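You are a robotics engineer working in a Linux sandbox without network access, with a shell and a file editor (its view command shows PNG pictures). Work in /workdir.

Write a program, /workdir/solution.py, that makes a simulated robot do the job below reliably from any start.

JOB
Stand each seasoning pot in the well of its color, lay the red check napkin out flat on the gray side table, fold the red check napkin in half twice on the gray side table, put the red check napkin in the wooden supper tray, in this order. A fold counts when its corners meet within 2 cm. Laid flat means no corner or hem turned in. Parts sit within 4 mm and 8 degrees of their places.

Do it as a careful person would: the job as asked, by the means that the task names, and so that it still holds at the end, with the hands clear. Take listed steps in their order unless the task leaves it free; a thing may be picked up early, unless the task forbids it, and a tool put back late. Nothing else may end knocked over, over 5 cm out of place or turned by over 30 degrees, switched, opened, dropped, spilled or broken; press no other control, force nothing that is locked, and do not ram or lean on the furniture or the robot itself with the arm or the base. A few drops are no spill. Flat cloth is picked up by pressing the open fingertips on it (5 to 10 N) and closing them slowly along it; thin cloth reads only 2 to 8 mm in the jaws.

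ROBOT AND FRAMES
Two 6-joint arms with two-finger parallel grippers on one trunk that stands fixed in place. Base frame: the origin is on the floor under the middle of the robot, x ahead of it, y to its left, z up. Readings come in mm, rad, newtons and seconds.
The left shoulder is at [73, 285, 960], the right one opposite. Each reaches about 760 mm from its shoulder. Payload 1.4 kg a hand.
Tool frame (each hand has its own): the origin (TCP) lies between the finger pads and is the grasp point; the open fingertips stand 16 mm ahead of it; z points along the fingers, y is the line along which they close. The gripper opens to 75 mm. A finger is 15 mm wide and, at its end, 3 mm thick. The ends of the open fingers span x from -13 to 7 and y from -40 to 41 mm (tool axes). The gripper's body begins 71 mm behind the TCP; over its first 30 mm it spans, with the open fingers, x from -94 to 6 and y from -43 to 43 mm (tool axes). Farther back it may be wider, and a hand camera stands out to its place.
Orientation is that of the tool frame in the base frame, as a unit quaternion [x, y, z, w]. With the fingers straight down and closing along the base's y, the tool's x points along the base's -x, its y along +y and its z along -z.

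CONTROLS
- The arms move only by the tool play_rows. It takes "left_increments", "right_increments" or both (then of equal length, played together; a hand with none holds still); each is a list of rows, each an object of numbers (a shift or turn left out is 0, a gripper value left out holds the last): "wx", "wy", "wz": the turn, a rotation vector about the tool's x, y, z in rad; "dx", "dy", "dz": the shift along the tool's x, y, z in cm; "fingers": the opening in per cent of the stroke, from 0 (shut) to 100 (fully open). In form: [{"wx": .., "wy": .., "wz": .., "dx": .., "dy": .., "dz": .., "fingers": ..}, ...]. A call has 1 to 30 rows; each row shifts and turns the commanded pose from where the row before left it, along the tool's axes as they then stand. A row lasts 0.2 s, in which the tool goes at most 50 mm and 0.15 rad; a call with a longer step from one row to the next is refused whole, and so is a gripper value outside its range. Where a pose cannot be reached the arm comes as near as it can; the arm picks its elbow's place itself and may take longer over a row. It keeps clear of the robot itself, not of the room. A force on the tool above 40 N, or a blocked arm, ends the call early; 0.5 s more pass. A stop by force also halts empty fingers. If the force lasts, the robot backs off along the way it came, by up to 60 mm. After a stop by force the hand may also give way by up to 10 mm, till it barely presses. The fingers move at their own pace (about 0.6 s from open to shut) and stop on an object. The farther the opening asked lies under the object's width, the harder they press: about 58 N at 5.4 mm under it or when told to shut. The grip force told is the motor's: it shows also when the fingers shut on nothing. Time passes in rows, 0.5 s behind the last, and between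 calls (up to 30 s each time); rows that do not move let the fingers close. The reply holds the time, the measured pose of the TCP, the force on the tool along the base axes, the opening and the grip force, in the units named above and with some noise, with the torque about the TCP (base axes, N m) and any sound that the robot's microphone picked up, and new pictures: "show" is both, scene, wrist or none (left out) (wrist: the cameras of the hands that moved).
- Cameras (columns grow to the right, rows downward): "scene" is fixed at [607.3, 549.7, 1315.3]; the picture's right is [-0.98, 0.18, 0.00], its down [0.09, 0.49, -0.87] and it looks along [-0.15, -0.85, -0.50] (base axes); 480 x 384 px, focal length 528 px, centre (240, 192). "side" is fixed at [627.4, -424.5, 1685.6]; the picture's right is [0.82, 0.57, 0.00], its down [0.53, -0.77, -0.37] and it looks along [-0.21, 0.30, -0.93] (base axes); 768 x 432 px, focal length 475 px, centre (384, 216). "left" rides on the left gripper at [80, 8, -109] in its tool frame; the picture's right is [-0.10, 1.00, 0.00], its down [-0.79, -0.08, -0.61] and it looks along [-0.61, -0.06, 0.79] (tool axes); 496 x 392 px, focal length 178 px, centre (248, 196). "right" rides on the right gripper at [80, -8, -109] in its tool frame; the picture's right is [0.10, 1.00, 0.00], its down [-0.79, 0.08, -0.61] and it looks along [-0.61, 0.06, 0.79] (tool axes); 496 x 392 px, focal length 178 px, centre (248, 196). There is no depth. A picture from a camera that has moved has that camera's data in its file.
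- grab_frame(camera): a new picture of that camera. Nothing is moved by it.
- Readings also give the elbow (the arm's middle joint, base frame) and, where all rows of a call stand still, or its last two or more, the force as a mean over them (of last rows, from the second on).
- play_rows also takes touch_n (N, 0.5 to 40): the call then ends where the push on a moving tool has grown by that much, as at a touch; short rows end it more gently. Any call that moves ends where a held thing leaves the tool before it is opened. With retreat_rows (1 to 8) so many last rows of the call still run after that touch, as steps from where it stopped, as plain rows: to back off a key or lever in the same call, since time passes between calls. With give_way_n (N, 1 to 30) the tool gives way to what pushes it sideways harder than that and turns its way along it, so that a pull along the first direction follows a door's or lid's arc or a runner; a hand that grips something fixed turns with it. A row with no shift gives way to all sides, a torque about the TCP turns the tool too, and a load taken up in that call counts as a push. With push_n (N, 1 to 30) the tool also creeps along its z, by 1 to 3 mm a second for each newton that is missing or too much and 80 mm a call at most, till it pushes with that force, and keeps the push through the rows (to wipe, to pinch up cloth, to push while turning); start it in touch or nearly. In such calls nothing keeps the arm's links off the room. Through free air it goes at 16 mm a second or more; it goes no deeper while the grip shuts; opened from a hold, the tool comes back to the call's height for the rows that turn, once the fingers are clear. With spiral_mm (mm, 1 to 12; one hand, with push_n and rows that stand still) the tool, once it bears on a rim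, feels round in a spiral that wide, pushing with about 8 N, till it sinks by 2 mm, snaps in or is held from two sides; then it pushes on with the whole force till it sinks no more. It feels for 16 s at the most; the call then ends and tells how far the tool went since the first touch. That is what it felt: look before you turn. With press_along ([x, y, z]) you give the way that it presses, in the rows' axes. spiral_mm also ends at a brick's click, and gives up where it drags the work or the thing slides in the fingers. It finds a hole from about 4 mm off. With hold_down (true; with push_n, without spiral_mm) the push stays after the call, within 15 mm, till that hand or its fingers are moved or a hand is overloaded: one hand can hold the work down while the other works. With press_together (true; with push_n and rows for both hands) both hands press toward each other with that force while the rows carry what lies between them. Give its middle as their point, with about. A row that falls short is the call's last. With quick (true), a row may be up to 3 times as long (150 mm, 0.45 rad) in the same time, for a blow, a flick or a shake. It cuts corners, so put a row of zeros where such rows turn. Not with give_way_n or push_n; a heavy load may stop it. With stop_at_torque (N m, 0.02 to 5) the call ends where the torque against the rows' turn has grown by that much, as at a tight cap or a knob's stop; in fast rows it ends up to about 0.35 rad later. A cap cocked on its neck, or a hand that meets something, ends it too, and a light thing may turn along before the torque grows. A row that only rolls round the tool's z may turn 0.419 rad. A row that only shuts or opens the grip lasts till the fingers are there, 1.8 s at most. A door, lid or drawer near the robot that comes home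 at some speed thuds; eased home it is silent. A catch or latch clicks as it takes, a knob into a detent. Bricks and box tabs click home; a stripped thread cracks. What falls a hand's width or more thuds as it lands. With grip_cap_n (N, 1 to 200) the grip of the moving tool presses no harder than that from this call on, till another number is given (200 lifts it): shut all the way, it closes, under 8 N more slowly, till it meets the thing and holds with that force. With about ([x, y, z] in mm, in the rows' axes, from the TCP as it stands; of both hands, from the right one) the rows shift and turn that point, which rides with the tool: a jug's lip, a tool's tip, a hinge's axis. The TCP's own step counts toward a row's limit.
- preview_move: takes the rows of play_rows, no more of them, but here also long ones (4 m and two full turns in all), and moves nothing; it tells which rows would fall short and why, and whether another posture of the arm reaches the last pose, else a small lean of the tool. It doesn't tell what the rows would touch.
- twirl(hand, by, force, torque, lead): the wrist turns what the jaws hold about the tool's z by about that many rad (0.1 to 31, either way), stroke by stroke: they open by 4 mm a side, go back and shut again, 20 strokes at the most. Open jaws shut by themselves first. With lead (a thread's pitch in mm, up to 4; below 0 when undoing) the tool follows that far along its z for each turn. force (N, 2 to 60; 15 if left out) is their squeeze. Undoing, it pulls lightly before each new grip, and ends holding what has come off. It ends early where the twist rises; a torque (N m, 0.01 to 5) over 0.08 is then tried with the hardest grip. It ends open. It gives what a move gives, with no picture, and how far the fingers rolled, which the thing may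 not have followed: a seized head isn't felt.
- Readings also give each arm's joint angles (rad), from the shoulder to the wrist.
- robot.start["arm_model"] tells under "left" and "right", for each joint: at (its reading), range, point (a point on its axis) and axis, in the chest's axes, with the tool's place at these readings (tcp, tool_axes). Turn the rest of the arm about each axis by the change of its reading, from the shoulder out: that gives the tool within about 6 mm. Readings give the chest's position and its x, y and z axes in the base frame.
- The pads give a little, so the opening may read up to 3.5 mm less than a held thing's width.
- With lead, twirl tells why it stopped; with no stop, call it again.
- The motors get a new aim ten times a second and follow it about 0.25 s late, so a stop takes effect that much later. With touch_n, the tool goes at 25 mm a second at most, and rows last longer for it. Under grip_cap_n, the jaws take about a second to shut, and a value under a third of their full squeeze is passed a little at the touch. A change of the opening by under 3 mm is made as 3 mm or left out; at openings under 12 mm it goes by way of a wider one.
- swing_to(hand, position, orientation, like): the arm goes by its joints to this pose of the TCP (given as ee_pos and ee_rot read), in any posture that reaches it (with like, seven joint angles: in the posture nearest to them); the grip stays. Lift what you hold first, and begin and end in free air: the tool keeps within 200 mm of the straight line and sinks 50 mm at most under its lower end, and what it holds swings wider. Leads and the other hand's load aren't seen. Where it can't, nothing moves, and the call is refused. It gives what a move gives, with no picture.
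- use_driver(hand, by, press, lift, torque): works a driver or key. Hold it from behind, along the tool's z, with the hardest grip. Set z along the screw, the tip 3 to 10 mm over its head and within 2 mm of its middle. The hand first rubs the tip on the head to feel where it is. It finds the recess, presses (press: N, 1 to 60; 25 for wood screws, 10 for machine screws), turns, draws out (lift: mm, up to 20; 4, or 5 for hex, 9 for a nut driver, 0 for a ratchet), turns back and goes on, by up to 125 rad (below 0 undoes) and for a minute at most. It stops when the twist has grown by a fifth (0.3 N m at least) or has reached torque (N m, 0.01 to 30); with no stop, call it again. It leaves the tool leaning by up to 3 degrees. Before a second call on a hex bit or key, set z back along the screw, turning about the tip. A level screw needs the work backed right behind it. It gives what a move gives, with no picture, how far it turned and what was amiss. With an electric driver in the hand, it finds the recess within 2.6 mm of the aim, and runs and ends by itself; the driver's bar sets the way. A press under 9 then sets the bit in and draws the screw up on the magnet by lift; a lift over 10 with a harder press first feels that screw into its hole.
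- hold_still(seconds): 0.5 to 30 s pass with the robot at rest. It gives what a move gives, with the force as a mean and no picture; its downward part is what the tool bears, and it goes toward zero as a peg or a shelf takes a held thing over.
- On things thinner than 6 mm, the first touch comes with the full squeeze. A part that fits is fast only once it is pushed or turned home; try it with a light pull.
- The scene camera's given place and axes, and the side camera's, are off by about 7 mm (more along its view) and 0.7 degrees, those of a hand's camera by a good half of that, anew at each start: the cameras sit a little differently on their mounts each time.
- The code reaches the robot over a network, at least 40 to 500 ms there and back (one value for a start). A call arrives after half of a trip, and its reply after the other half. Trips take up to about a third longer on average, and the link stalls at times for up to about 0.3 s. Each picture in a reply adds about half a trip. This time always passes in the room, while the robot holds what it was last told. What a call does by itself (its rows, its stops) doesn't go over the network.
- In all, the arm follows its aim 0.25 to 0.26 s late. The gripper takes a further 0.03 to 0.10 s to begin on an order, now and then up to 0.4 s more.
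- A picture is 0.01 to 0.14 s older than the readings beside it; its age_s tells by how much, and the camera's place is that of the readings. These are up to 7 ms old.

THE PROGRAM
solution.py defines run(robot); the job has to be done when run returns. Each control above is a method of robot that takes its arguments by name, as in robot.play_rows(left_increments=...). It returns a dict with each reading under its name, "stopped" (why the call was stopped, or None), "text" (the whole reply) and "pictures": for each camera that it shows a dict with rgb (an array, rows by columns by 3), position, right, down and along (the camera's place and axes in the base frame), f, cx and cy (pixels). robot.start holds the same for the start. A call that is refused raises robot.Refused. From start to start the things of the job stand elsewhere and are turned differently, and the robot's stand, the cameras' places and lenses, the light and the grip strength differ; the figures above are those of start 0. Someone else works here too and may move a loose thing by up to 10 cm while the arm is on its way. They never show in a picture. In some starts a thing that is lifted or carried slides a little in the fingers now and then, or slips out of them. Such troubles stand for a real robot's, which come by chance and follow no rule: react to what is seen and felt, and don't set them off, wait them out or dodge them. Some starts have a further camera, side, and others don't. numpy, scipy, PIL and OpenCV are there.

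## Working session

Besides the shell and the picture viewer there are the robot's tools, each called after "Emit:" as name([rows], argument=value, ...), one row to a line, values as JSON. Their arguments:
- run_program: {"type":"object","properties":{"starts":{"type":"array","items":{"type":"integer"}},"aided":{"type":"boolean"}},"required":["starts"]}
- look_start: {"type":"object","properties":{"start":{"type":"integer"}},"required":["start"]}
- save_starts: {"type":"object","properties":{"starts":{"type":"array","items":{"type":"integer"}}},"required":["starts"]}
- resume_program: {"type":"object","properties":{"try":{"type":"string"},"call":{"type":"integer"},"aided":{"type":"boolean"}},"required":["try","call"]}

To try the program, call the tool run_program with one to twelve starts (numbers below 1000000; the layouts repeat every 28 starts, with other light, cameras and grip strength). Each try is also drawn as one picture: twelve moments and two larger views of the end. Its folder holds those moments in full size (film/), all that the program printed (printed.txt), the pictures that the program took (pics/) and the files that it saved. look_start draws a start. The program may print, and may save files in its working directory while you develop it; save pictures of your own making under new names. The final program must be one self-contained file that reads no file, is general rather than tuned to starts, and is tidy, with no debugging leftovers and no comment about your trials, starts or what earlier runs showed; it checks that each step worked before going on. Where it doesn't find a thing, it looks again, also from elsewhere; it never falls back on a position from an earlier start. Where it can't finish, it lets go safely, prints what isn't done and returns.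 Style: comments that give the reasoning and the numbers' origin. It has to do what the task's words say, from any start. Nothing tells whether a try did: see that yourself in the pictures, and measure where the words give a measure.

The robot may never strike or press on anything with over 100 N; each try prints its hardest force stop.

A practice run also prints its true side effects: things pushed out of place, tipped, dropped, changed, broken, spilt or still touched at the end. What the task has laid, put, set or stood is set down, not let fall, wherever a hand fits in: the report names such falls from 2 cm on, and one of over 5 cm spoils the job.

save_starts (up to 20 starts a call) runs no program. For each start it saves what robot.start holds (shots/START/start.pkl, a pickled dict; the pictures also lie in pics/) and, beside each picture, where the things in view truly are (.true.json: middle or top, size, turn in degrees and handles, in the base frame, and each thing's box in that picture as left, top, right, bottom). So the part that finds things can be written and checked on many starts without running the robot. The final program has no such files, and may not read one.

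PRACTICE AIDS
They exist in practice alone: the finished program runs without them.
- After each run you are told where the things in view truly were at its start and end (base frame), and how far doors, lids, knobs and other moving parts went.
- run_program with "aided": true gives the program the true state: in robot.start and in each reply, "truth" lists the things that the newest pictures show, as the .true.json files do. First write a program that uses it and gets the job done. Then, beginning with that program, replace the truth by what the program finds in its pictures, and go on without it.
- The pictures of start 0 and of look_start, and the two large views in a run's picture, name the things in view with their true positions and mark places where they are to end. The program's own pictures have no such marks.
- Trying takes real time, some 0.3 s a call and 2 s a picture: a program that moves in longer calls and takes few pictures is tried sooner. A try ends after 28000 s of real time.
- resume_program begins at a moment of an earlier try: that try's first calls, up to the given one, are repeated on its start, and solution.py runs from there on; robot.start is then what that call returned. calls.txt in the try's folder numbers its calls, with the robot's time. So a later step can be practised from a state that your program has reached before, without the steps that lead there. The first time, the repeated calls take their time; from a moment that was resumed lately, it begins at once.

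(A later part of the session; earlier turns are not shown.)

```bash
cd /workdir; cat dev/lib.py; cat dev/states.py; cat dev/ov2.py; cat dev/mv.py; cat dev/build.py; sed -n '/def tray/,/^def /p' dev/e46.py
```

```text
import glob,pickle,sys,json
sys.path.insert(0,'/workdir/dev')
for _f in sorted(glob.glob('/workdir/src/[0-8]*.py')): exec(compile(open(_f).read(),_f,'exec'))
np.set_printoptions(precision=2,suppress=True,linewidth=170)
from mont import mont
def truth_of(i):
    th={}
    for f in glob.glob(f'/workdir/shots/{i}/pics/*.true.json'):
        for t in json.load(open(f))['things']: th[t['name']+('_top' if 'top' in t else '')]=t
    return th
def load_view(f):
    d=pickle.load(open(f,'rb'));v=View(d['name'],d['picture'],d['reading']);v.camera=d['camera'];v.d=d;v.file=f
    if v.name in SIDE: v.tool=d['tool'];v.hide_hand(v.tool,v.opening)
    v.truth={t['name']:t for t in d['truth'] or [] if 'centre' in t}
    return v
def bgr(im): return np.clip(im[...,::-1],0,255).astype(np.uint8)
def ortho(v,x0,x1,y0,y1,res=1.,z=742):
    X,Y=np.meshgrid(np.arange(x1,x0,-res),np.arange(y1,y0,-res),indexing='ij')
    im=bgr(sample(v.image,v.project(np.stack([X,Y,0*X+z],-1)))*1.3).copy()
    for x in range(int(x0)//50*50+50,int(x1),50):
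        for y in range(int(y0)//50*50+50,int(y1),50): cv2.circle(im,(int((y1-y)/res),int((x1-x)/res)),1,(255,255,0),-1)
        cv2.putText(im,str(x),(0,int((x1-x)/res)),0,.35,(255,255,0))
    for y in range(int(y0)//50*50+50,int(y1),50): cv2.putText(im,str(y),(int((y1-y)/res)-10,im.shape[0]-3),0,.35,(255,255,0))
    n=v.truth.get('red check napkin')
    if n:
        for i,c in enumerate(n['own_corners']):
            c=v.on_plane(v.project(np.array(c,float)),z);cv2.putText(im,str(i),(int((y1-c[1])/res)+3,int((x1-c[0])/res)),0,.4,(0,255,0));cv2.circle(im,(int((y1-c[1])/res),int((x1-c[0])/res)),2,(0,255,0),-1)
    return im
class FakeRobot:
    def __init__(s, fixed):
        s.start={'pictures':{n:None for n in fixed},'t':1}
        for h in SIDE:
            p,R=np.array([215.,320*SIDE[h],1000]),aim(0,5)
            s.start.update({h+'_ee_pos':p,h+'_ee_rot':Rotation.from_matrix(R).as_quat(),h+'_joint angles':np.insert(inverse(h,p,R),2,0),h+'_gripper_width':75.})
def fake_rig(start,tray=None):
    state,cov,fixed=pickle.load(open(f'/workdir/cache/{start}.pkl','rb'))
    rig=Rig(FakeRobot(fixed));rig.cal.state,rig.cal.cov=state,cov
    if tray is not None: rig.cal.state[:3]=tray
    rig.room=rig.cal.tray.copy();rig.pots={c:well_top(rig,c) for c in COLOURS};return rig
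def LOG(*a): pass
class KinRobot(FakeRobot):
    """kinematic stand-in, to catch slips of the pen; pictures: a flat image warped from a Sight"""
    Refused=RuntimeError
    def __init__(s,fixed,S=None):
        super().__init__(fixed);s.r=dict(s.start,stopped=None,text='',t=0);s.S=S;s.n=0
        for h in SIDE: s.r[h+'_ft_force']=[0,0,0];s.r[h+'_moment']=[0,0,0]
    def play_rows(s,**k):
        s.r=dict(s.r);s.n+=1
        for h in SIDE:
            rows=k.get(h+'_increments')
            if not rows: continue
            assert 1<=len(rows)<=30
            p,R=read_pose(s.r,h)
            for row in rows:
                d=np.array([10*row.get(a,0) for a in ('dx','dy','dz')]);w=[row.get(a,0) for a in ('wx','wy','wz')]
                assert np.linalg.norm(d)<=50 and np.linalg.norm(w)<=.15,row
                json.dumps(row)
                p=p+R@d;R=R@rot(w)
                if 'fingers' in row: assert 0<=row['fingers']<=100;s.r[h+'_gripper_width']=max(row['fingers']*.75,1.5)
            q=inverse(h,p,R)
            s.r.update({h+'_ee_pos':p,h+'_ee_rot':Rotation.from_matrix(R).as_quat()})
            if q is not None: s.r[h+'_joint angles']=np.insert(q,2,0)
        return s.r
    def preview_move(s,**k):
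        assert all(len(r)<=30 for r in k.values());json.dumps(k);return {'text':'every row is in reach'}
    def grab_frame(s,camera):
        p,R=read_pose(s.r,camera if camera in SIDE else 'right');g=-SIDE.get(camera,-1)
        A=R@np.array([[.1*g,1,0],[-.79,.08*g,-.61],[-.61,.06*g,.79]]).T
        pic=dict(rgb=np.full((392,496,3),120,np.uint8),position=p+R@[80,-8*g,-109],right=A[:,0],down=A[:,1],along=A[:,2],f=178,cx=248,cy=196)
        if s.S is not None and camera in SIDE:
            v=View(camera,pic,s.r);s.rig.cal.pose_view(v)
            im=s.S.read(s.S.rgb,v.on_plane(np.stack(np.meshgrid(np.arange(496)+.5,np.arange(392)+.5),-1),742));pic['rgb']=np.where(im>0,im,120).clip(0,255).astype(np.uint8)
        return {'pictures':{camera:pic}}
def kin_rig(start,S=None):
    rig=fake_rig(start,None if S is None else S.tray);rig.robot=KinRobot(rig.fixed,S);rig.robot.rig=rig;return rig
def ANGLES(R):
    d = R @ [0, 1, 0]; return int(round(np.degrees(np.arctan2(-d[0], d[1])))), int(round(np.degrees(np.arccos(-R[2, 2])))), int(round(np.degrees(np.arcsin(R[2,1]))))
def DEBUG_LOOK(*a): pass
def DEBUG_HOVER(*a): pass
# usage: states.py run[,run] starts [scale] : orthophotos of all NAP-tagged hand views
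from lib import *
import re,os
ims=[];lab=[];cols=0;rowsl=[]
pat=sys.argv[4] if len(sys.argv)>4 else '.'
for s in sys.argv[2].split(','):
    d=f'/workdir/runs/{sys.argv[1]}_start{s}';row=[]
    for l in open(d+'/log.txt'):
        m=re.match(r'NAP (\S+) view (\d+)',l)
        if not m or not re.search(pat,m.group(1)): continue
        f=glob.glob(f'{d}/views/{int(m.group(2)):03d}_*.pkl')[0]
        if 'scene' in f or 'side' in f: continue
        n=int(m.group(2));vs=[load_view(g) for k in range(n-(3 if int(sys.argv[1])>41 else 2),n+1) for g in glob.glob(f'{d}/views/{k:03d}_[rl]*.pkl')]
        t=vs[0].d['tray'];res=1/float(sys.argv[3])
        X,Y=np.meshgrid(np.arange(t[0]+170,t[0]-290,-res),np.arange(t[1]+530,t[1]+100,-res),indexing='ij');Q=np.stack([X,Y,0*X+742],-1)
        w=np.array([(sample(v.free,v.project(Q))>.99)*(unit(v.camera[0]-Q)[...,2]+.01)/np.linalg.norm(v.camera[0]-Q,axis=2) for v in vs])
        I=np.array([sample(v.image,v.project(Q)) for v in vs]);im=np.take_along_axis(I,w.argmax(0)[None,...,None],0)[0]
        im=bgr(im*200/np.percentile(im[...,0],97)).copy()
        nn=vs[-1].truth.get('red check napkin')
        for i,c in enumerate(nn['own_corners'] if nn else []):
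            u,v=int((t[1]+530-c[1])/res),int((t[0]+170-c[0]-3)/res);cv2.circle(im,(u,v),2,(0,255,0),-1);cv2.putText(im,str(i),(u+3,v),0,.4,(0,255,0))
        row.append((im,f'{s} {m.group(1)}'))
    rowsl.append(row)
cols=max(map(len,rowsl))
if len(rowsl)==1 or cols<3:
    flat=[x for r in rowsl for x in r];mont([x[0] for x in flat],cols=min(len(flat),int(1700/flat[0][0].shape[1])),labels=[x[1] for x in flat])
else:
    for r in rowsl: r+=[(np.zeros_like(rowsl[0][0][0]),'')]*(cols-len(r))
    mont([x[0] for r in rowsl for x in r],cols=cols,labels=[x[1] for r in rowsl for x in r])
# ov2.py N first [x0 x1 y0 y1]: ortho pictures (room frame) of the hand views from `first` on in the last N runs
import sys; sys.path.insert(0,'/workdir/dev')
from lib import *
import os
rs=sorted(glob.glob('/workdir/runs/*'))[-int(sys.argv[1]):] if len(sys.argv[1])<3 else sum([sorted(glob.glob(f'/workdir/runs/{r}*')) for r in sys.argv[1].split(',')],[])
rows=[]; res=float(os.environ.get('RES',0.8))
for r in rs:
    ims=[]; fs=sorted(glob.glob(r+'/views/*'))
    fs=fs[int(sys.argv[2]):] if ',' not in sys.argv[2] else [fs[int(k)-1] if int(k)>0 else fs[int(k)] for k in sys.argv[2].split(',') if k and int(k)<=len(fs)]
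    for f in fs:
        v=load_view(f); n=v.truth.get('red check napkin')
        if v.name not in SIDE or not n: continue
        c=np.array(n['centre']); h=float(os.environ.get('H',125))
        im=ortho(v,c[0]-h,c[0]+h,c[1]-h,c[1]+h,res,z=745); k=int(2*h/res)-1; im=im[:k,:k].copy(); cv2.putText(im,os.path.basename(r)[:3]+' '+os.path.basename(f)[:5],(30,12),0,.45,(0,255,255)); ims.append(im)
    if ims: rows.append(np.hstack(ims[-int(os.environ.get('K',5)):]))
w=max(r.shape[1] for r in rows); cv2.imwrite('/workdir/v.png',np.vstack([np.pad(x,((0,0),(0,w-x.shape[1]),(0,0))) for x in rows]))
# mv.py run:view[,view] ... : montage of saved views (cropped), 4 per row
import cv2,numpy as np,pickle,glob,sys,os
ims=[];S=float(os.environ.get('S',1));N=int(os.environ.get('N',4))
for a in sys.argv[1:]:
    r,vs=a.split(':'); r=glob.glob(f'/workdir/runs/{r}*')[0]; fs=sorted(glob.glob(r+'/views/*'))
    for v in vs.split(','):
        f=fs[int(v)-1 if int(v)>0 else int(v)]; d=pickle.load(open(f,'rb')); im=d['picture']['rgb'][...,::-1]
        im=im[20:320,78:418] if d['name'] in('left','right') else im[70:370,100:440]
        im=cv2.resize(np.ascontiguousarray(im),None,fx=S,fy=S,interpolation=cv2.INTER_CUBIC); cv2.putText(im,os.path.basename(r)[:3]+' '+os.path.basename(f)[:-4],(3,12),0,.45,(0,255,255)); ims.append(im)
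while len(ims)%N and len(ims)>N: ims.append(0*ims[0])
cv2.imwrite('/workdir/v.png',np.vstack([np.hstack(ims[i:i+N]) for i in range(0,len(ims),N)]))
import glob,sys
files=sorted(glob.glob('/workdir/src/[0-8]*.py'))+(sys.argv[1:] or ['/workdir/src/90_run.py'])
open('/workdir/solution.py','w').write(''.join(open(f).read() for f in files))
def tray(rig, sight, sp):
    patch = sight.patches[0]
    middle, ahead, _ = grid_frame(patch, 0)
    steps = patch.around(middle, 3)[1]; out = unit(at(ahead @ steps, 0)); point = at(sight.points.mean(0), CLOTH_Z + 1)
    edge = point + out * (sight.read(sight.cloth, point + np.arange(120)[:, None] * out) > 0.5).sum()
    opening = sp['bite'] + 10; start = edge - (sp['bite'] - opening / 2) * out
    x0, y0 = within(rig.room, start)[:2]; h0 = bearing(out); LOG('TRAY', x0, y0, h0)
    def st(x, y, z, heading, tilt):
        return Station({'right': W(rig, x, y, CLOTH_Z + z)}, rot_z(np.radians(heading)) @ rot_y(np.radians(tilt)) @ rot_z(np.pi / 2), 5)
    t = sp['tilt']; H = sp['H']
    sts = [Station({'right': start}, rot_z(np.radians(h0 + 90)), 100, {'right': 50 * UP}), st(x0 + 15, y0, 12, h0, t / 2), st((x0 + 27) / 2 + 15, y0 - 35, 12, -35, t), st(27, y0 - 100, 15, -70, t), st(27, 165, 22, -90, t),
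           st(27, 130, H, -90, t), st(27, 70, H, -90, t), st(27, 0, H - 8, -90, t), st(27, -50, 18, -90, t * .7), st(27, -66, 12, -90, t * .7)]
    cost, way = plan_way(rig, sts, opening); LOG('cost', cost, [ANGLES(p['right'][1]) for p in way])
    R = way[0]['right'][1]
    rig.travel('right', tip_pose(start + 70 * UP, R), opening=opening)
    touch(rig, 'right', start, R, opening, sp['TN']); rig.look('right')
    for _ in range(4):
        press_cloth(rig, 'right', closing(rig, 'right', 0, 8), sp['TN'])
        if not rig.reading['stopped']: break
    follow(rig, way[1:5], step=12); rig.look('right'); LOG('   w', rig.opening('right'), CORN(rig, 'at rim'))
    follow(rig, way[5:], step=12); rig.look('right'); LOG('   w', rig.opening('right'), CORN(rig, 'in'))
    let_go(rig, ['right'], 24)
def run(robot):
```

```bash
cd /workdir; for s in 100 101 102 103 104 105 106 107 108 109 110 111; do echo $s $(grep -v '^ ' runs/076_start$s/printed.txt | tail -1 | cut -c1-260); done; python3 dev/states.py 076 100,101,102,103,104,105 0.55 op
```

```text
100 0.24 heap-1 0.36 hem+1 0.81 wide-1 0.63 hem+1 0.73 wide-1 0.75 hem+1 miss 0.72
101 0.18 heap-1 0.53 hem+1 0.69 wide+1 0.94 wide+1 0.97 wide+1 0.63 hem+1 0.66
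102 0.18 heap-1 0.39 heap-1 0.42 hem+1 miss 0.41 hem+1 0.56 wide-1 0.7 hem+1 0.85
103 0.2 heap-1 0.39 hem+1 0.48 wide-1 0.94 wide+1 0.92 wide+1 0.91 wide+1 0.92
104 0.21 wide-1 0.46 wide+1 0.89 wide+1 miss 0.88 wide+1 miss 0.89 wide-1 0.68 wide+1 0.45
105 0.24 heap-1 0.38 wide+1 0.67 wide-1 0.69 hem+1 0.74 hem+1 0.73 wide+1 0.44
106 0.24 heap-1 0.3 hem+1 0.62 wide+1 0.96 True [10, 15]
107 0.25 heap-1 0.51 wide+1 0.83 hem-1 0.73 hem+1 0.85 wide+1 0.96 wide+1 0.97 True [8, 13]
108 0.23 heap-1 0.34 heap-1 0.52 wide+1 0.96 True [7, 8]
109 0.23 heap-1 0.38 hem+1 0.83 wide+1 the left hand has no way to [ 215. 320. 1000.]
110 0.23 fetch 0.23 hem-1 0.38 wide+1 0.76 wide-1 0.84 wide+1 0.58 wide-1 0.78
111 0.2 heap-1 0.21 heap-1 0.24 hem+1 miss 0.25 heap-1 0.27 heap-1 0.26 hem+1 0.28
```

View /workdir/v.png

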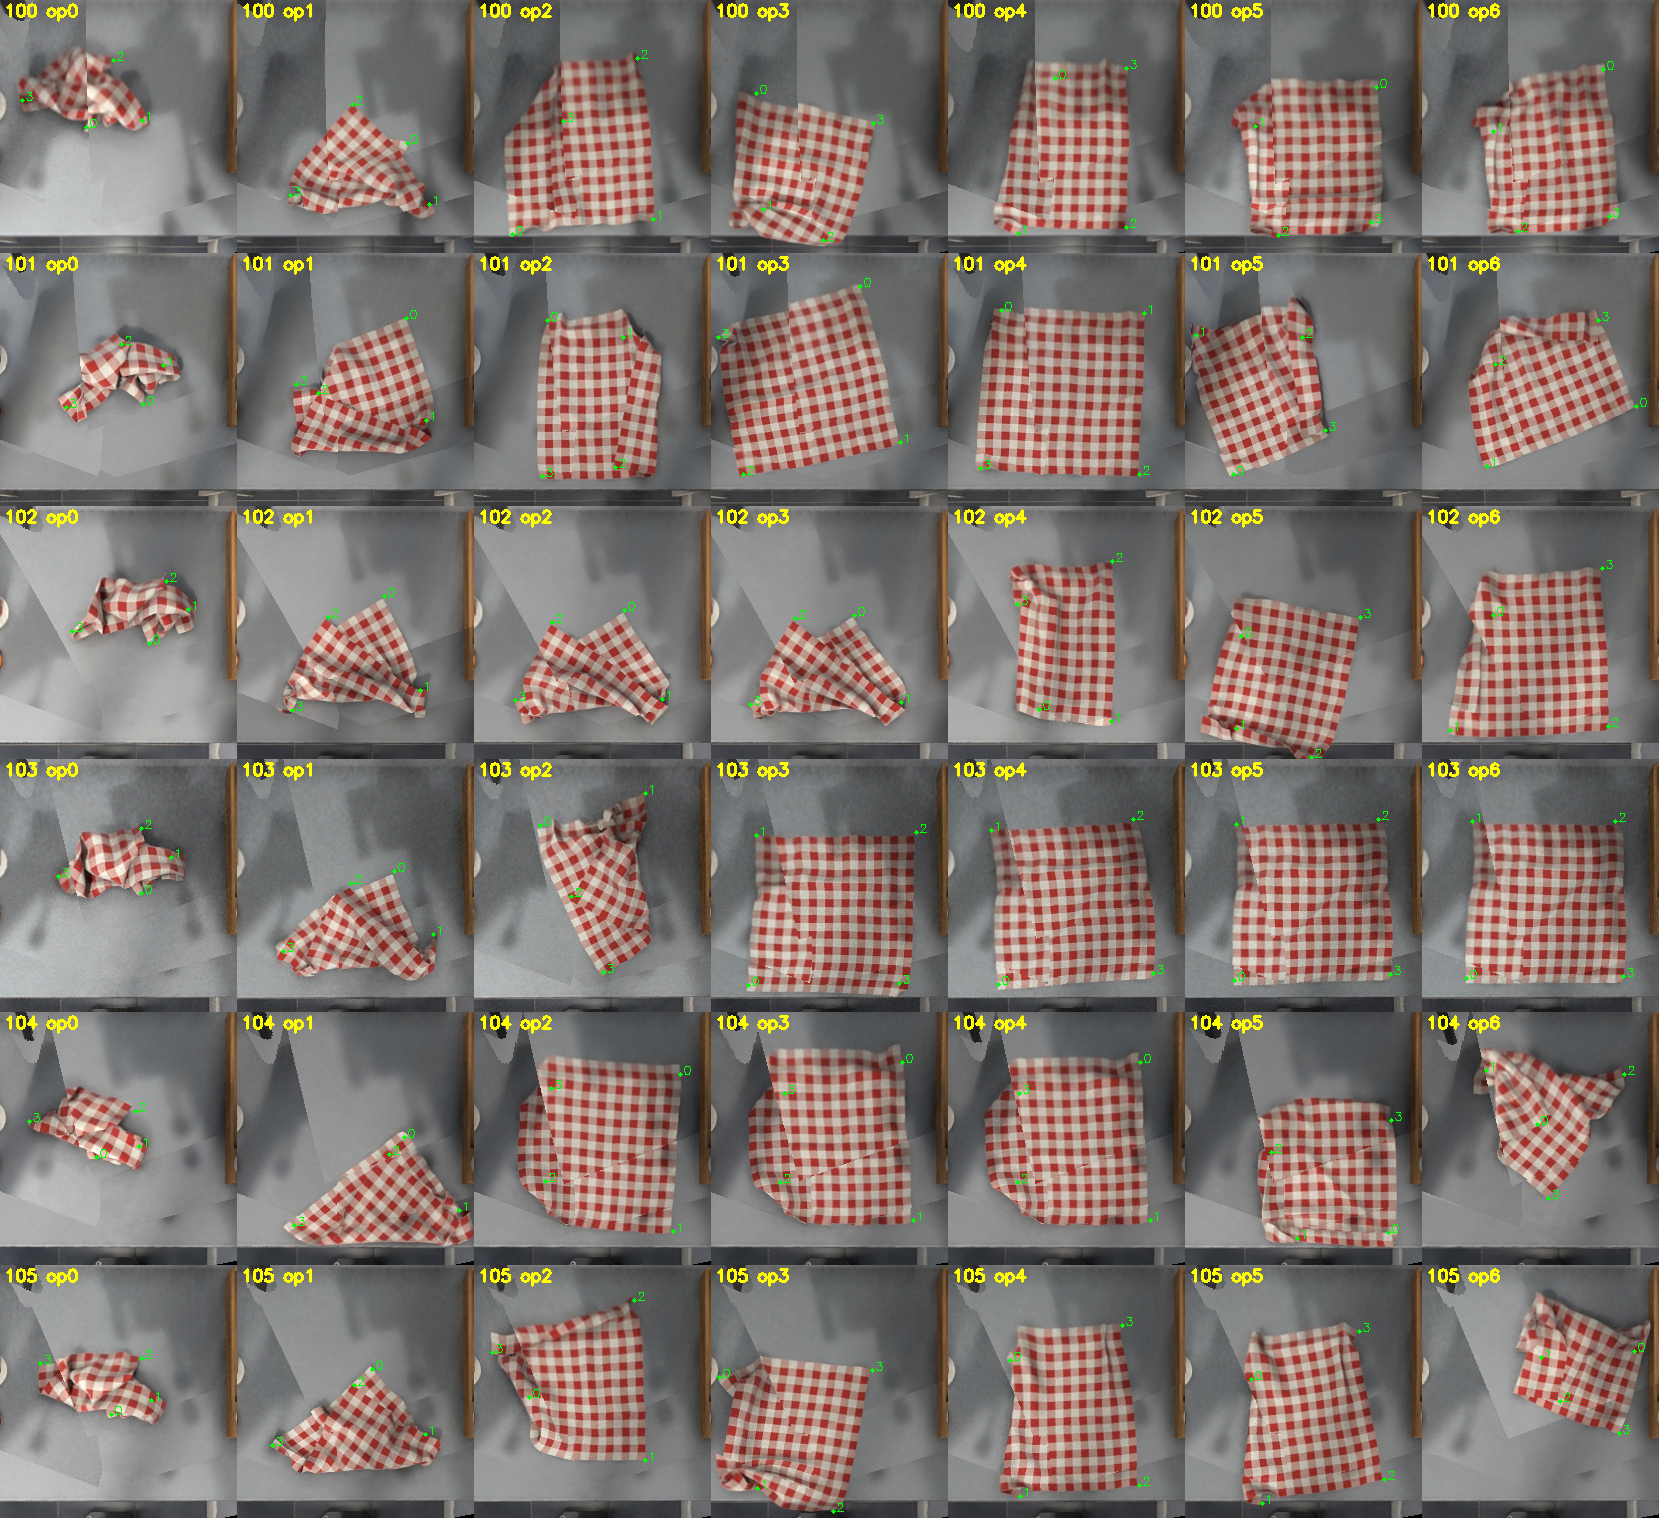

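```bash
cd /workdir; python3 dev/states.py 076 106,107,108,109,110,111 0.55 op; grep -h '^OP\|^NAP op' runs/076_start10[0145]/log.txt | cut -c1-110
```

```text
NAP op0 view 43 [[-65, 372, 741], [-53, 270, 741], [57, 323, 743], [-16, 488, 741]] 0.24 809.0 sides [126, 103
OP heap-1 313 [[5.0, 469.0], [-34.0, 293.0]]
NAP op1 view 49 [[-94, 219, 741], [-205, 179, 741], [-24, 319, 741], [-189, 433, 745]] 0.36 787.0 sides [234, 
OP hem+1 313 [[-59.0, 339.0], [-157.0, 422.0]]
NAP op2 view 57 [[-260, 460, 744], [-232, 203, 741], [60, 232, 743], [-55, 367, 741]] 0.81 771.0 sides [225, 2
OP wide-1 313 [[-177.0, 218.0], [16.0, 234.0]]
NAP op3 view 65 [[-4, 447, 741], [-215, 434, 746], [-271, 325, 672], [-58, 234, 741]] 0.63 772.0 sides [220, 2
OP hem+1 313 [[-53.0, 287.0], [-25.0, 416.0]]
NAP op4 view 73 [[23, 334, 741], [-259, 401, 741], [-248, 206, 743], [42, 205, 741]] 0.73 764.0 sides [130, 29
OP wide-1 313 [[-197.0, 224.0], [-13.0, 220.0]]
NAP op5 view 81 [[7, 181, 755], [-63, 402, 741], [-262, 359, 741], [-239, 190, 741]] 0.75 766.0 sides [247, 23
OP hem+1 313 [[11.0, 234.0], [10.0, 359.0]]
NAP op6 view 87 [[40, 200, 749], [-72, 399, 741], [-254, 356, 741], [-227, 188, 741]] 0.72 769.0 sides [267, 2
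NAP op0 view 37 [[-108, 269, 743], [-38, 234, 741], [1, 310, 771], [-114, 410, 741]] 0.18 806.0 sides [141, 78
OP heap-1 313 [[-100.0, 390.0], [-35.0, 241.0]]
NAP op1 view 43 [[48, 222, 741], [-138, 186, 741], [-89, 383, 764], [-71, 423, 741]] 0.53 770.0 sides [234, 18
OP hem+1 313 [[-108.0, 187.0], [-6.0, 222.0]]
NAP op2 view 51 [[44, 397, 741], [13, 259, 741], [-222, 274, 742], [-239, 406, 743]] 0.69 768.0 sides [283, 14
OP wide+1 313 [[5.0, 398.0], [-186.0, 401.0]]
NAP op3 view 59 [[106, 258, 741], [-177, 186, 741], [-236, 472, 741], [13, 517, 750]] 0.94 760.0 sides [275, 2
OP wide+1 313 [[-128.0, 215.0], [58.0, 257.0]]
NAP op4 view 67 [[62, 433, 741], [57, 174, 742], [-235, 183, 741], [-225, 471, 743]] 0.97 754.0 sides [290, 25
OP wide+1 313 [[-178.0, 198.0], [7.0, 191.0]]
NAP op5 view 75 [[-236, 443, 741], [18, 509, 776], [14, 317, 741], [-156, 275, 758]] 0.63 776.0 sides [187, 26
OP hem+1 313 [[-133.0, 296.0], [15.0, 312.0]]
NAP op6 view 83 [[-112, 140, 741], [-220, 411, 742], [-36, 397, 746], [44, 210, 745]] 0.66 777.0 sides [171, 2
NAP op0 view 37 [[-99, 355, 741], [-79, 277, 742], [-16, 284, 741], [-33, 477, 741]] 0.21 786.0 sides [139, 81
OP wide-1 313 [[-29.0, 474.0], [-89.0, 326.0]]
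NAP op1 view 45 [[-62, 226, 749], [-195, 126, 741], [-94, 253, 748], [-222, 426, 741]] 0.46 767.0 sides [256, 
OP wide+1 313 [[-81.0, 246.0], [-198.0, 391.0]]
NAP op2 view 53 [[52, 155, 748], [-233, 169, 742], [-143, 400, 741], [26, 390, 749]] 0.89 762.0 sides [236, 28
OP wide+1 313 [[59.0, 212.0], [76.0, 401.0]]
NAP op3 view 59 [[74, 182, 747], [-214, 162, 741], [-144, 404, 741], [17, 398, 750]] 0.88 762.0 sides [223, 28
OP wide+1 313 [[84.0, 241.0], [88.0, 426.0]]
NAP op4 view 65 [[74, 181, 747], [-214, 162, 741], [-144, 404, 741], [17, 401, 750]] 0.89 762.0 sides [227, 28
OP wide-1 313 [[-156.0, 183.0], [35.0, 193.0]]
NAP op5 view 73 [[-235, 160, 769], [-246, 326, 767], [-90, 373, 741], [-32, 155, 741]] 0.68 780.0 sides [205, 
OP wide+1 313 [[-40.0, 377.0], [-226.0, 364.0]]
NAP op6 view 81 [[-39, 320, 741], [59, 413, 761], [52, 163, 743], [-173, 300, 741]] 0.45 784.0 sides [135, 137
NAP op0 view 37 [[-107, 328, 741], [-80, 255, 741], [-4, 274, 742], [-14, 457, 741]] 0.24 790.0 sides [159, 78
OP heap-1 313 [[-37.0, 432.0], [-82.0, 262.0]]
NAP op1 view 43 [[-24, 284, 749], [-143, 188, 742], [-54, 317, 745], [-162, 466, 742]] 0.38 780.0 sides [229, 
OP wide+1 313 [[-64.0, 319.0], [-159.0, 456.0]]
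NAP op2 view 51 [[-75, 430, 741], [-190, 219, 741], [102, 240, 745], [7, 497, 743]] 0.67 774.0 sides [106, 240
OP wide-1 313 [[-129.0, 235.0], [57.0, 244.0]]
NAP op3 view 59 [[-39, 516, 741], [-241, 447, 741], [-282, 309, 697], [-26, 238, 741]] 0.69 768.0 sides [278, 
OP hem+1 313 [[-33.0, 299.0], [-16.0, 436.0]]
NAP op4 view 67 [[-8, 417, 741], [-255, 399, 741], [-235, 183, 743], [56, 214, 741]] 0.74 766.0 sides [213, 24
OP hem+1 313 [[45.0, 250.0], [41.0, 378.0]]
NAP op5 view 75 [[-43, 410, 741], [-268, 390, 741], [-224, 168, 742], [45, 214, 741]] 0.73 772.0 sides [215, 2
OP wide+1 313 [[-9.0, 400.0], [-200.0, 415.0]]
NAP op6 view 83 [[9, 145, 741], [-3, 314, 772], [-83, 280, 744], [-141, 171, 741]] 0.44 779.0 sides [152, 172,
```

View /workdir/v.png

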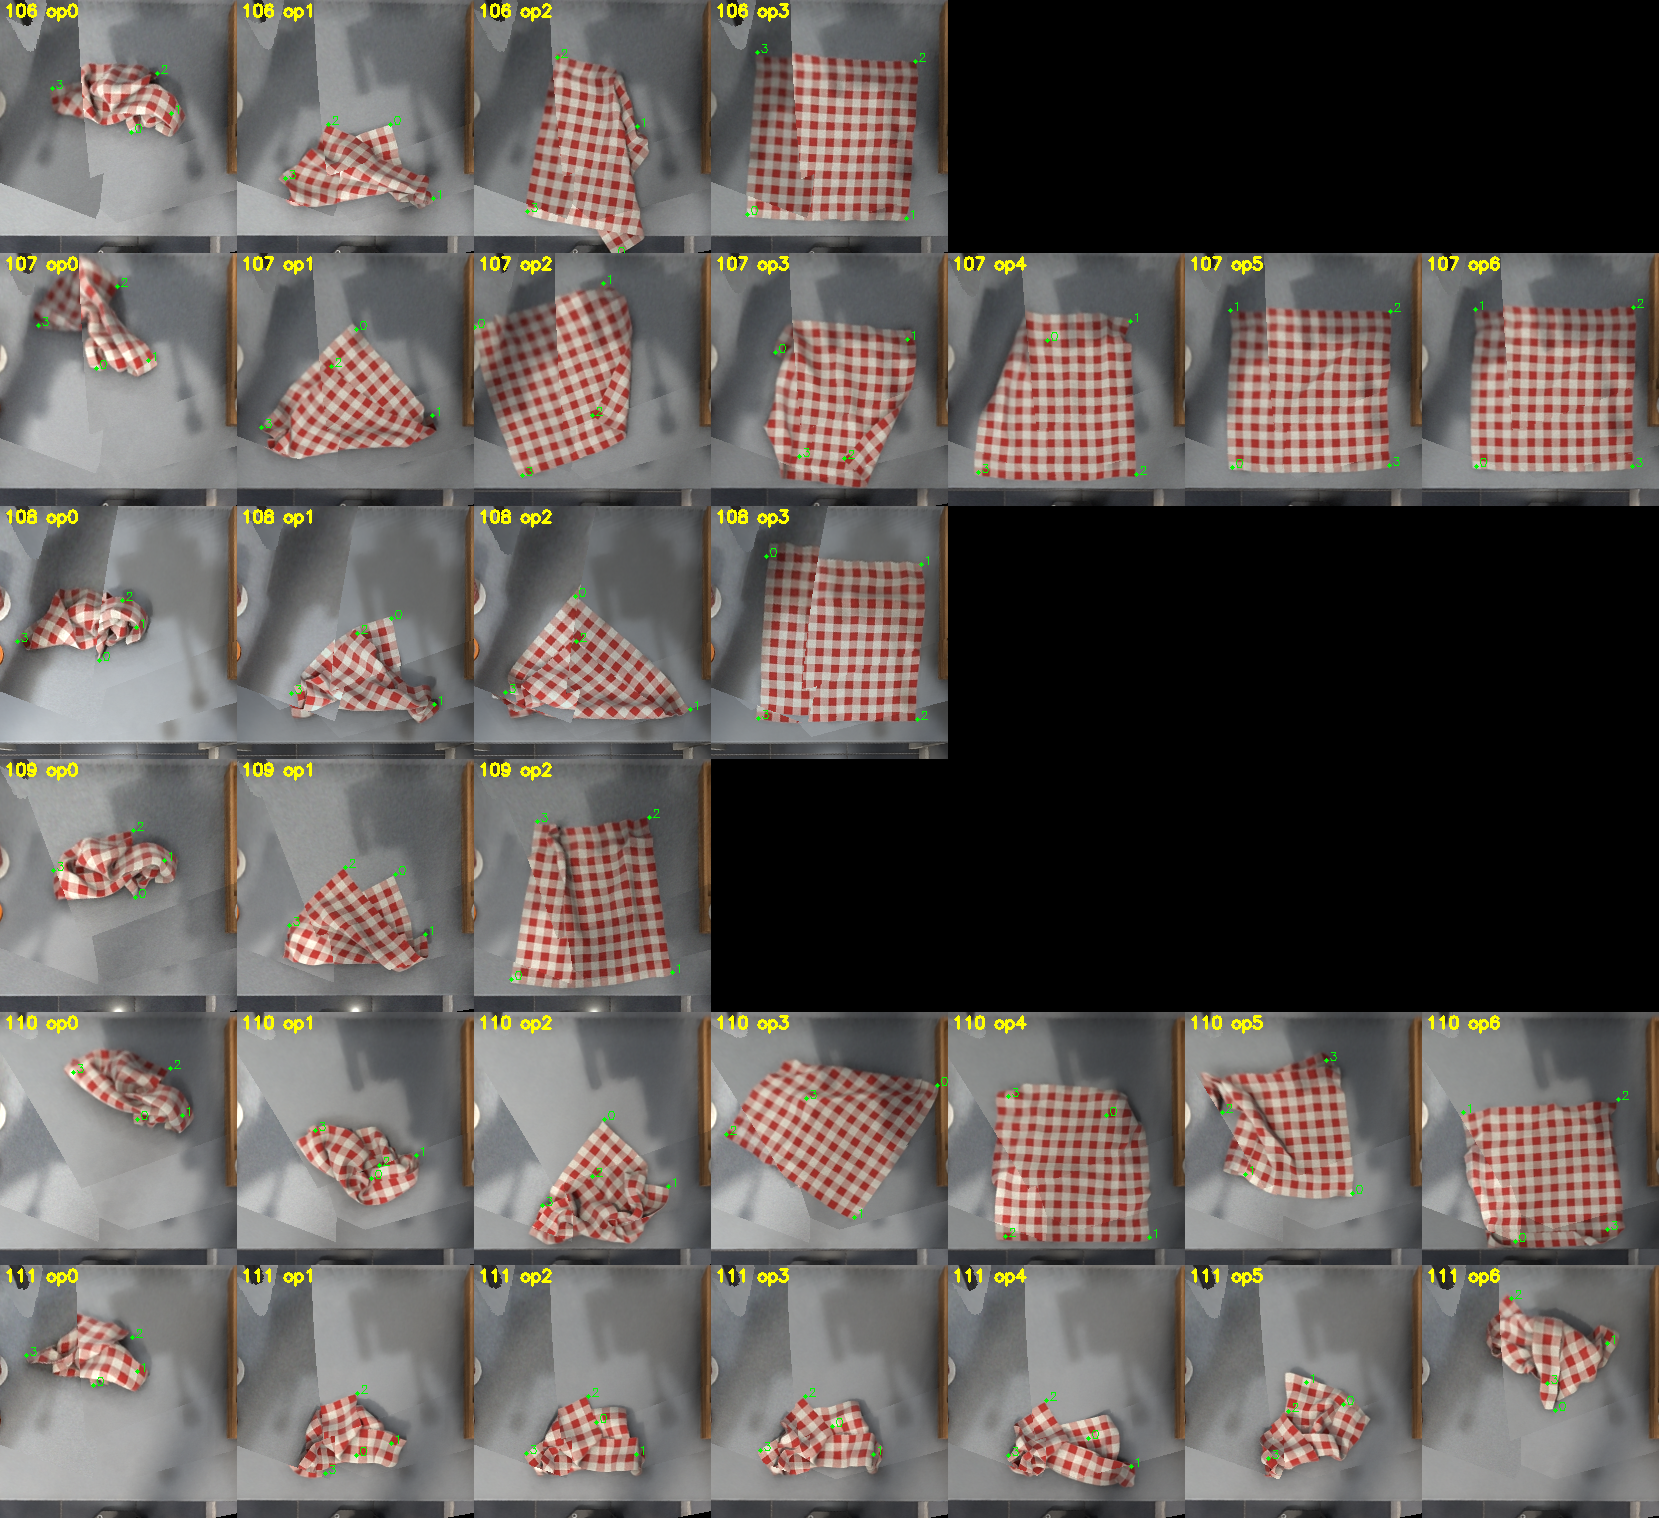

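```bash
cd /workdir; tail -22 runs/076_start109/log.txt | cut -c1-220; tail -8 runs/076_start109/calls.txt | cut -c1-400; grep -h 'patches\|^NAP op' runs/076_start10[13678]/log.txt | paste - - | sed 's/view.*\]\] //; s/ t .*call [0-9]*//' | cut -c1-150
```

```text
   close right [-2.7 -0.7] 0.02
   close left [-0.8 -7.6] 0.01
   pressed left [-179.7  440.2] (52, 12) [ 0.4 -0.3 -3.6] tilts [-0.7  0.1] [-0.06, -0.13, -0.04]
   pinched [ 1.2 -0.6 -1.1] w 2.4 t 276.2
   pressed right [-72. 363.] (52, 21) [-0.   0.5 -1.7] tilts [-0.2] [0.06, 0.2, 0.05]
   pinched [-4.3  2.4 -0.1] w 2.2 t 294.5
   taut 151 137 2.6 2.4
NAP taut view 46 [[-144, 414, 769], [-97, 221, 811], [-85, 238, 1046], [-82, 351, 1025]] 0.16 1061.0 sides [271, 203, 236, 115] t 302.4 real 456 call 0
NAP low view 47 [[-235, 461, 741], [-221, 169, 741], [53, 233, 754], [52, 410, 741]] 0.81 774.0 sides [291, 292, 282, 177] t 313.0 real 477 call 0
NAP op2 view 51 [[-235, 461, 741], [-221, 169, 741], [61, 211, 744], [52, 413, 741]] 0.83 770.0 sides [291, 292, 285, 202] t 338.2 real 503 call 0
   patches [297] [17, 19, 16, 7]
OP wide+1 313 [[4.0, 414.0], [-181.0, 441.0]]
   close right [-5.3  0. ] 0.18
   close left [-1.5 -5.5] 0.01
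   pressed left [-182.9  435.5] (67, 12) [-0.6 -0.3 -3.5] tilts [0.1] [0.08, 0.13, -0.02]
   pinched [-1.1 -1.6 -1.3] w 1.7 t 363.1
   pressed right [ -1.4 414.2] (82, 45) [ 0.8  3.  -1. ] tilts [-0.1] [0.01, 0.02, -0.02]
   pinched [-1.1  2.7 -0.1] w 1.9 t 380.8
   taut 212 197 1.7 1.9
NAP taut view 54 [[-88, 407, 1022], [-126, 413, 797], [-89, 163, 851], [-75, 216, 1007]] 0.2 1055.0 sides [192, 228, 258, 165] t 389.9 real 575 call 0
NAP low view 55 [[48, 404, 741], [-234, 434, 741], [-197, 269, 741], [68, 199, 741]] 0.74 764.0 sides [206, 284, 169, 274] t 401.3 real 605 call 0
TROUBLE the left hand has no way to [ 215.  320. 1000.]
274 408.8 s play_rows
275 412.2 s play_rows
276 413.9 s play_rows
277 415.5 s play_rows
278 416.6 s play_rows
279 416.9 s preview_move
280 419.8 s play_rows
281 420.0 s preview_move
NAP op0 0.18 806.0 sides [141, 78, 91, 155]	   patches [8, 8, 6] [0, 0, 0, 0]
NAP op1 0.53 770.0 sides [234, 189, 204, 50]	   patches [146, 4, 4] [8, 1, 2, 11]
NAP op2 0.69 768.0 sides [283, 141, 235, 133]	   patches [181, 45] [3, 16, 9, 0]
NAP op3 0.94 760.0 sides [275, 292, 292, 253]	   patches [349] [19, 16, 7, 19]
NAP op4 0.97 754.0 sides [290, 259, 292, 288]	   patches [354] [17, 14, 18, 19]
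NAP op5 0.63 776.0 sides [187, 265, 195, 176]	   patches [195] [10, 11, 5, 9]
NAP op6 0.66 777.0 sides [171, 292, 185, 203]	   patches [212, 16] [7, 19, 9, 1]
NAP op0 0.2 793.0 sides [154, 85, 77, 175]	   patches [19, 9] [0, 0, 0, 0]
NAP op1 0.39 784.0 sides [249, 135, 174, 174]	   patches [33, 20, 19, 8, 6, 4] [3, 2, 1, 0]
NAP op2 0.48 780.0 sides [291, 201, 231, 150]	   patches [87, 31, 4, 1, 1] [1, 0, 8, 7]
NAP op3 0.94 755.0 sides [276, 274, 291, 277]	   patches [347] [18, 18, 13, 15]
NAP op4 0.92 756.0 sides [282, 281, 258, 281]	   patches [347] [17, 19, 19, 11]
NAP op5 0.91 757.0 sides [283, 284, 258, 282]	   patches [348] [18, 19, 9, 13]
NAP op6 0.92 756.0 sides [285, 284, 260, 282]	   patches [350] [12, 19, 19, 10]
NAP op0 0.24 796.0 sides [165, 81, 77, 194]	   patches [9, 4, 4] [0, 0, 0, 2]
NAP op1 0.3 791.0 sides [216, 157, 235, 125]	   patches [36, 9, 8, 8, 8] [2, 2, 0, 0]
NAP op2 0.62 769.0 sides [177, 237, 192, 285]	   patches [192, 4, 4, 4] [9, 2, 5, 16]
NAP op3 0.96 748.0 sides [296, 288, 287, 287]	   patches [355] [16, 19, 19, 16]
NAP op0 0.25 798.0 sides [132, 96, 146, 160]	   patches [9, 4, 4] [0, 1, 0, 0]
NAP op1 0.51 774.0 sides [248, 208, 203, 169]	   patches [73, 55, 4] [1, 0, 0, 0]
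NAP op2 0.83 769.0 sides [282, 249, 240, 168]	   patches [280, 1] [0, 8, 10, 12]
NAP op3 0.73 772.0 sides [194, 242, 246, 81]	   patches [236, 13] [13, 4, 8, 7]
NAP op4 0.85 765.0 sides [272, 155, 279, 289]	   patches [305] [7, 19, 15, 9]
NAP op5 0.96 753.0 sides [287, 286, 290, 279]	   patches [355] [19, 17, 16, 19]
NAP op6 0.97 750.0 sides [285, 286, 287, 289]	   patches [355] [19, 17, 16, 19]
NAP op0 0.23 801.0 sides [153, 90, 56, 205]	   patches [4] [2, 0, 0, 0]
NAP op1 0.34 800.0 sides [228, 176, 191, 162]	   patches [26, 17, 12, 4] [0, 0, 2, 0]
NAP op2 0.52 777.0 sides [216, 293, 240, 159]	   patches [78, 40, 8, 4, 4, 4] [0, 0, 17, 10]
NAP op3 0.96 748.0 sides [294, 282, 282, 290]	   patches [360] [18, 19, 16, 19]
```

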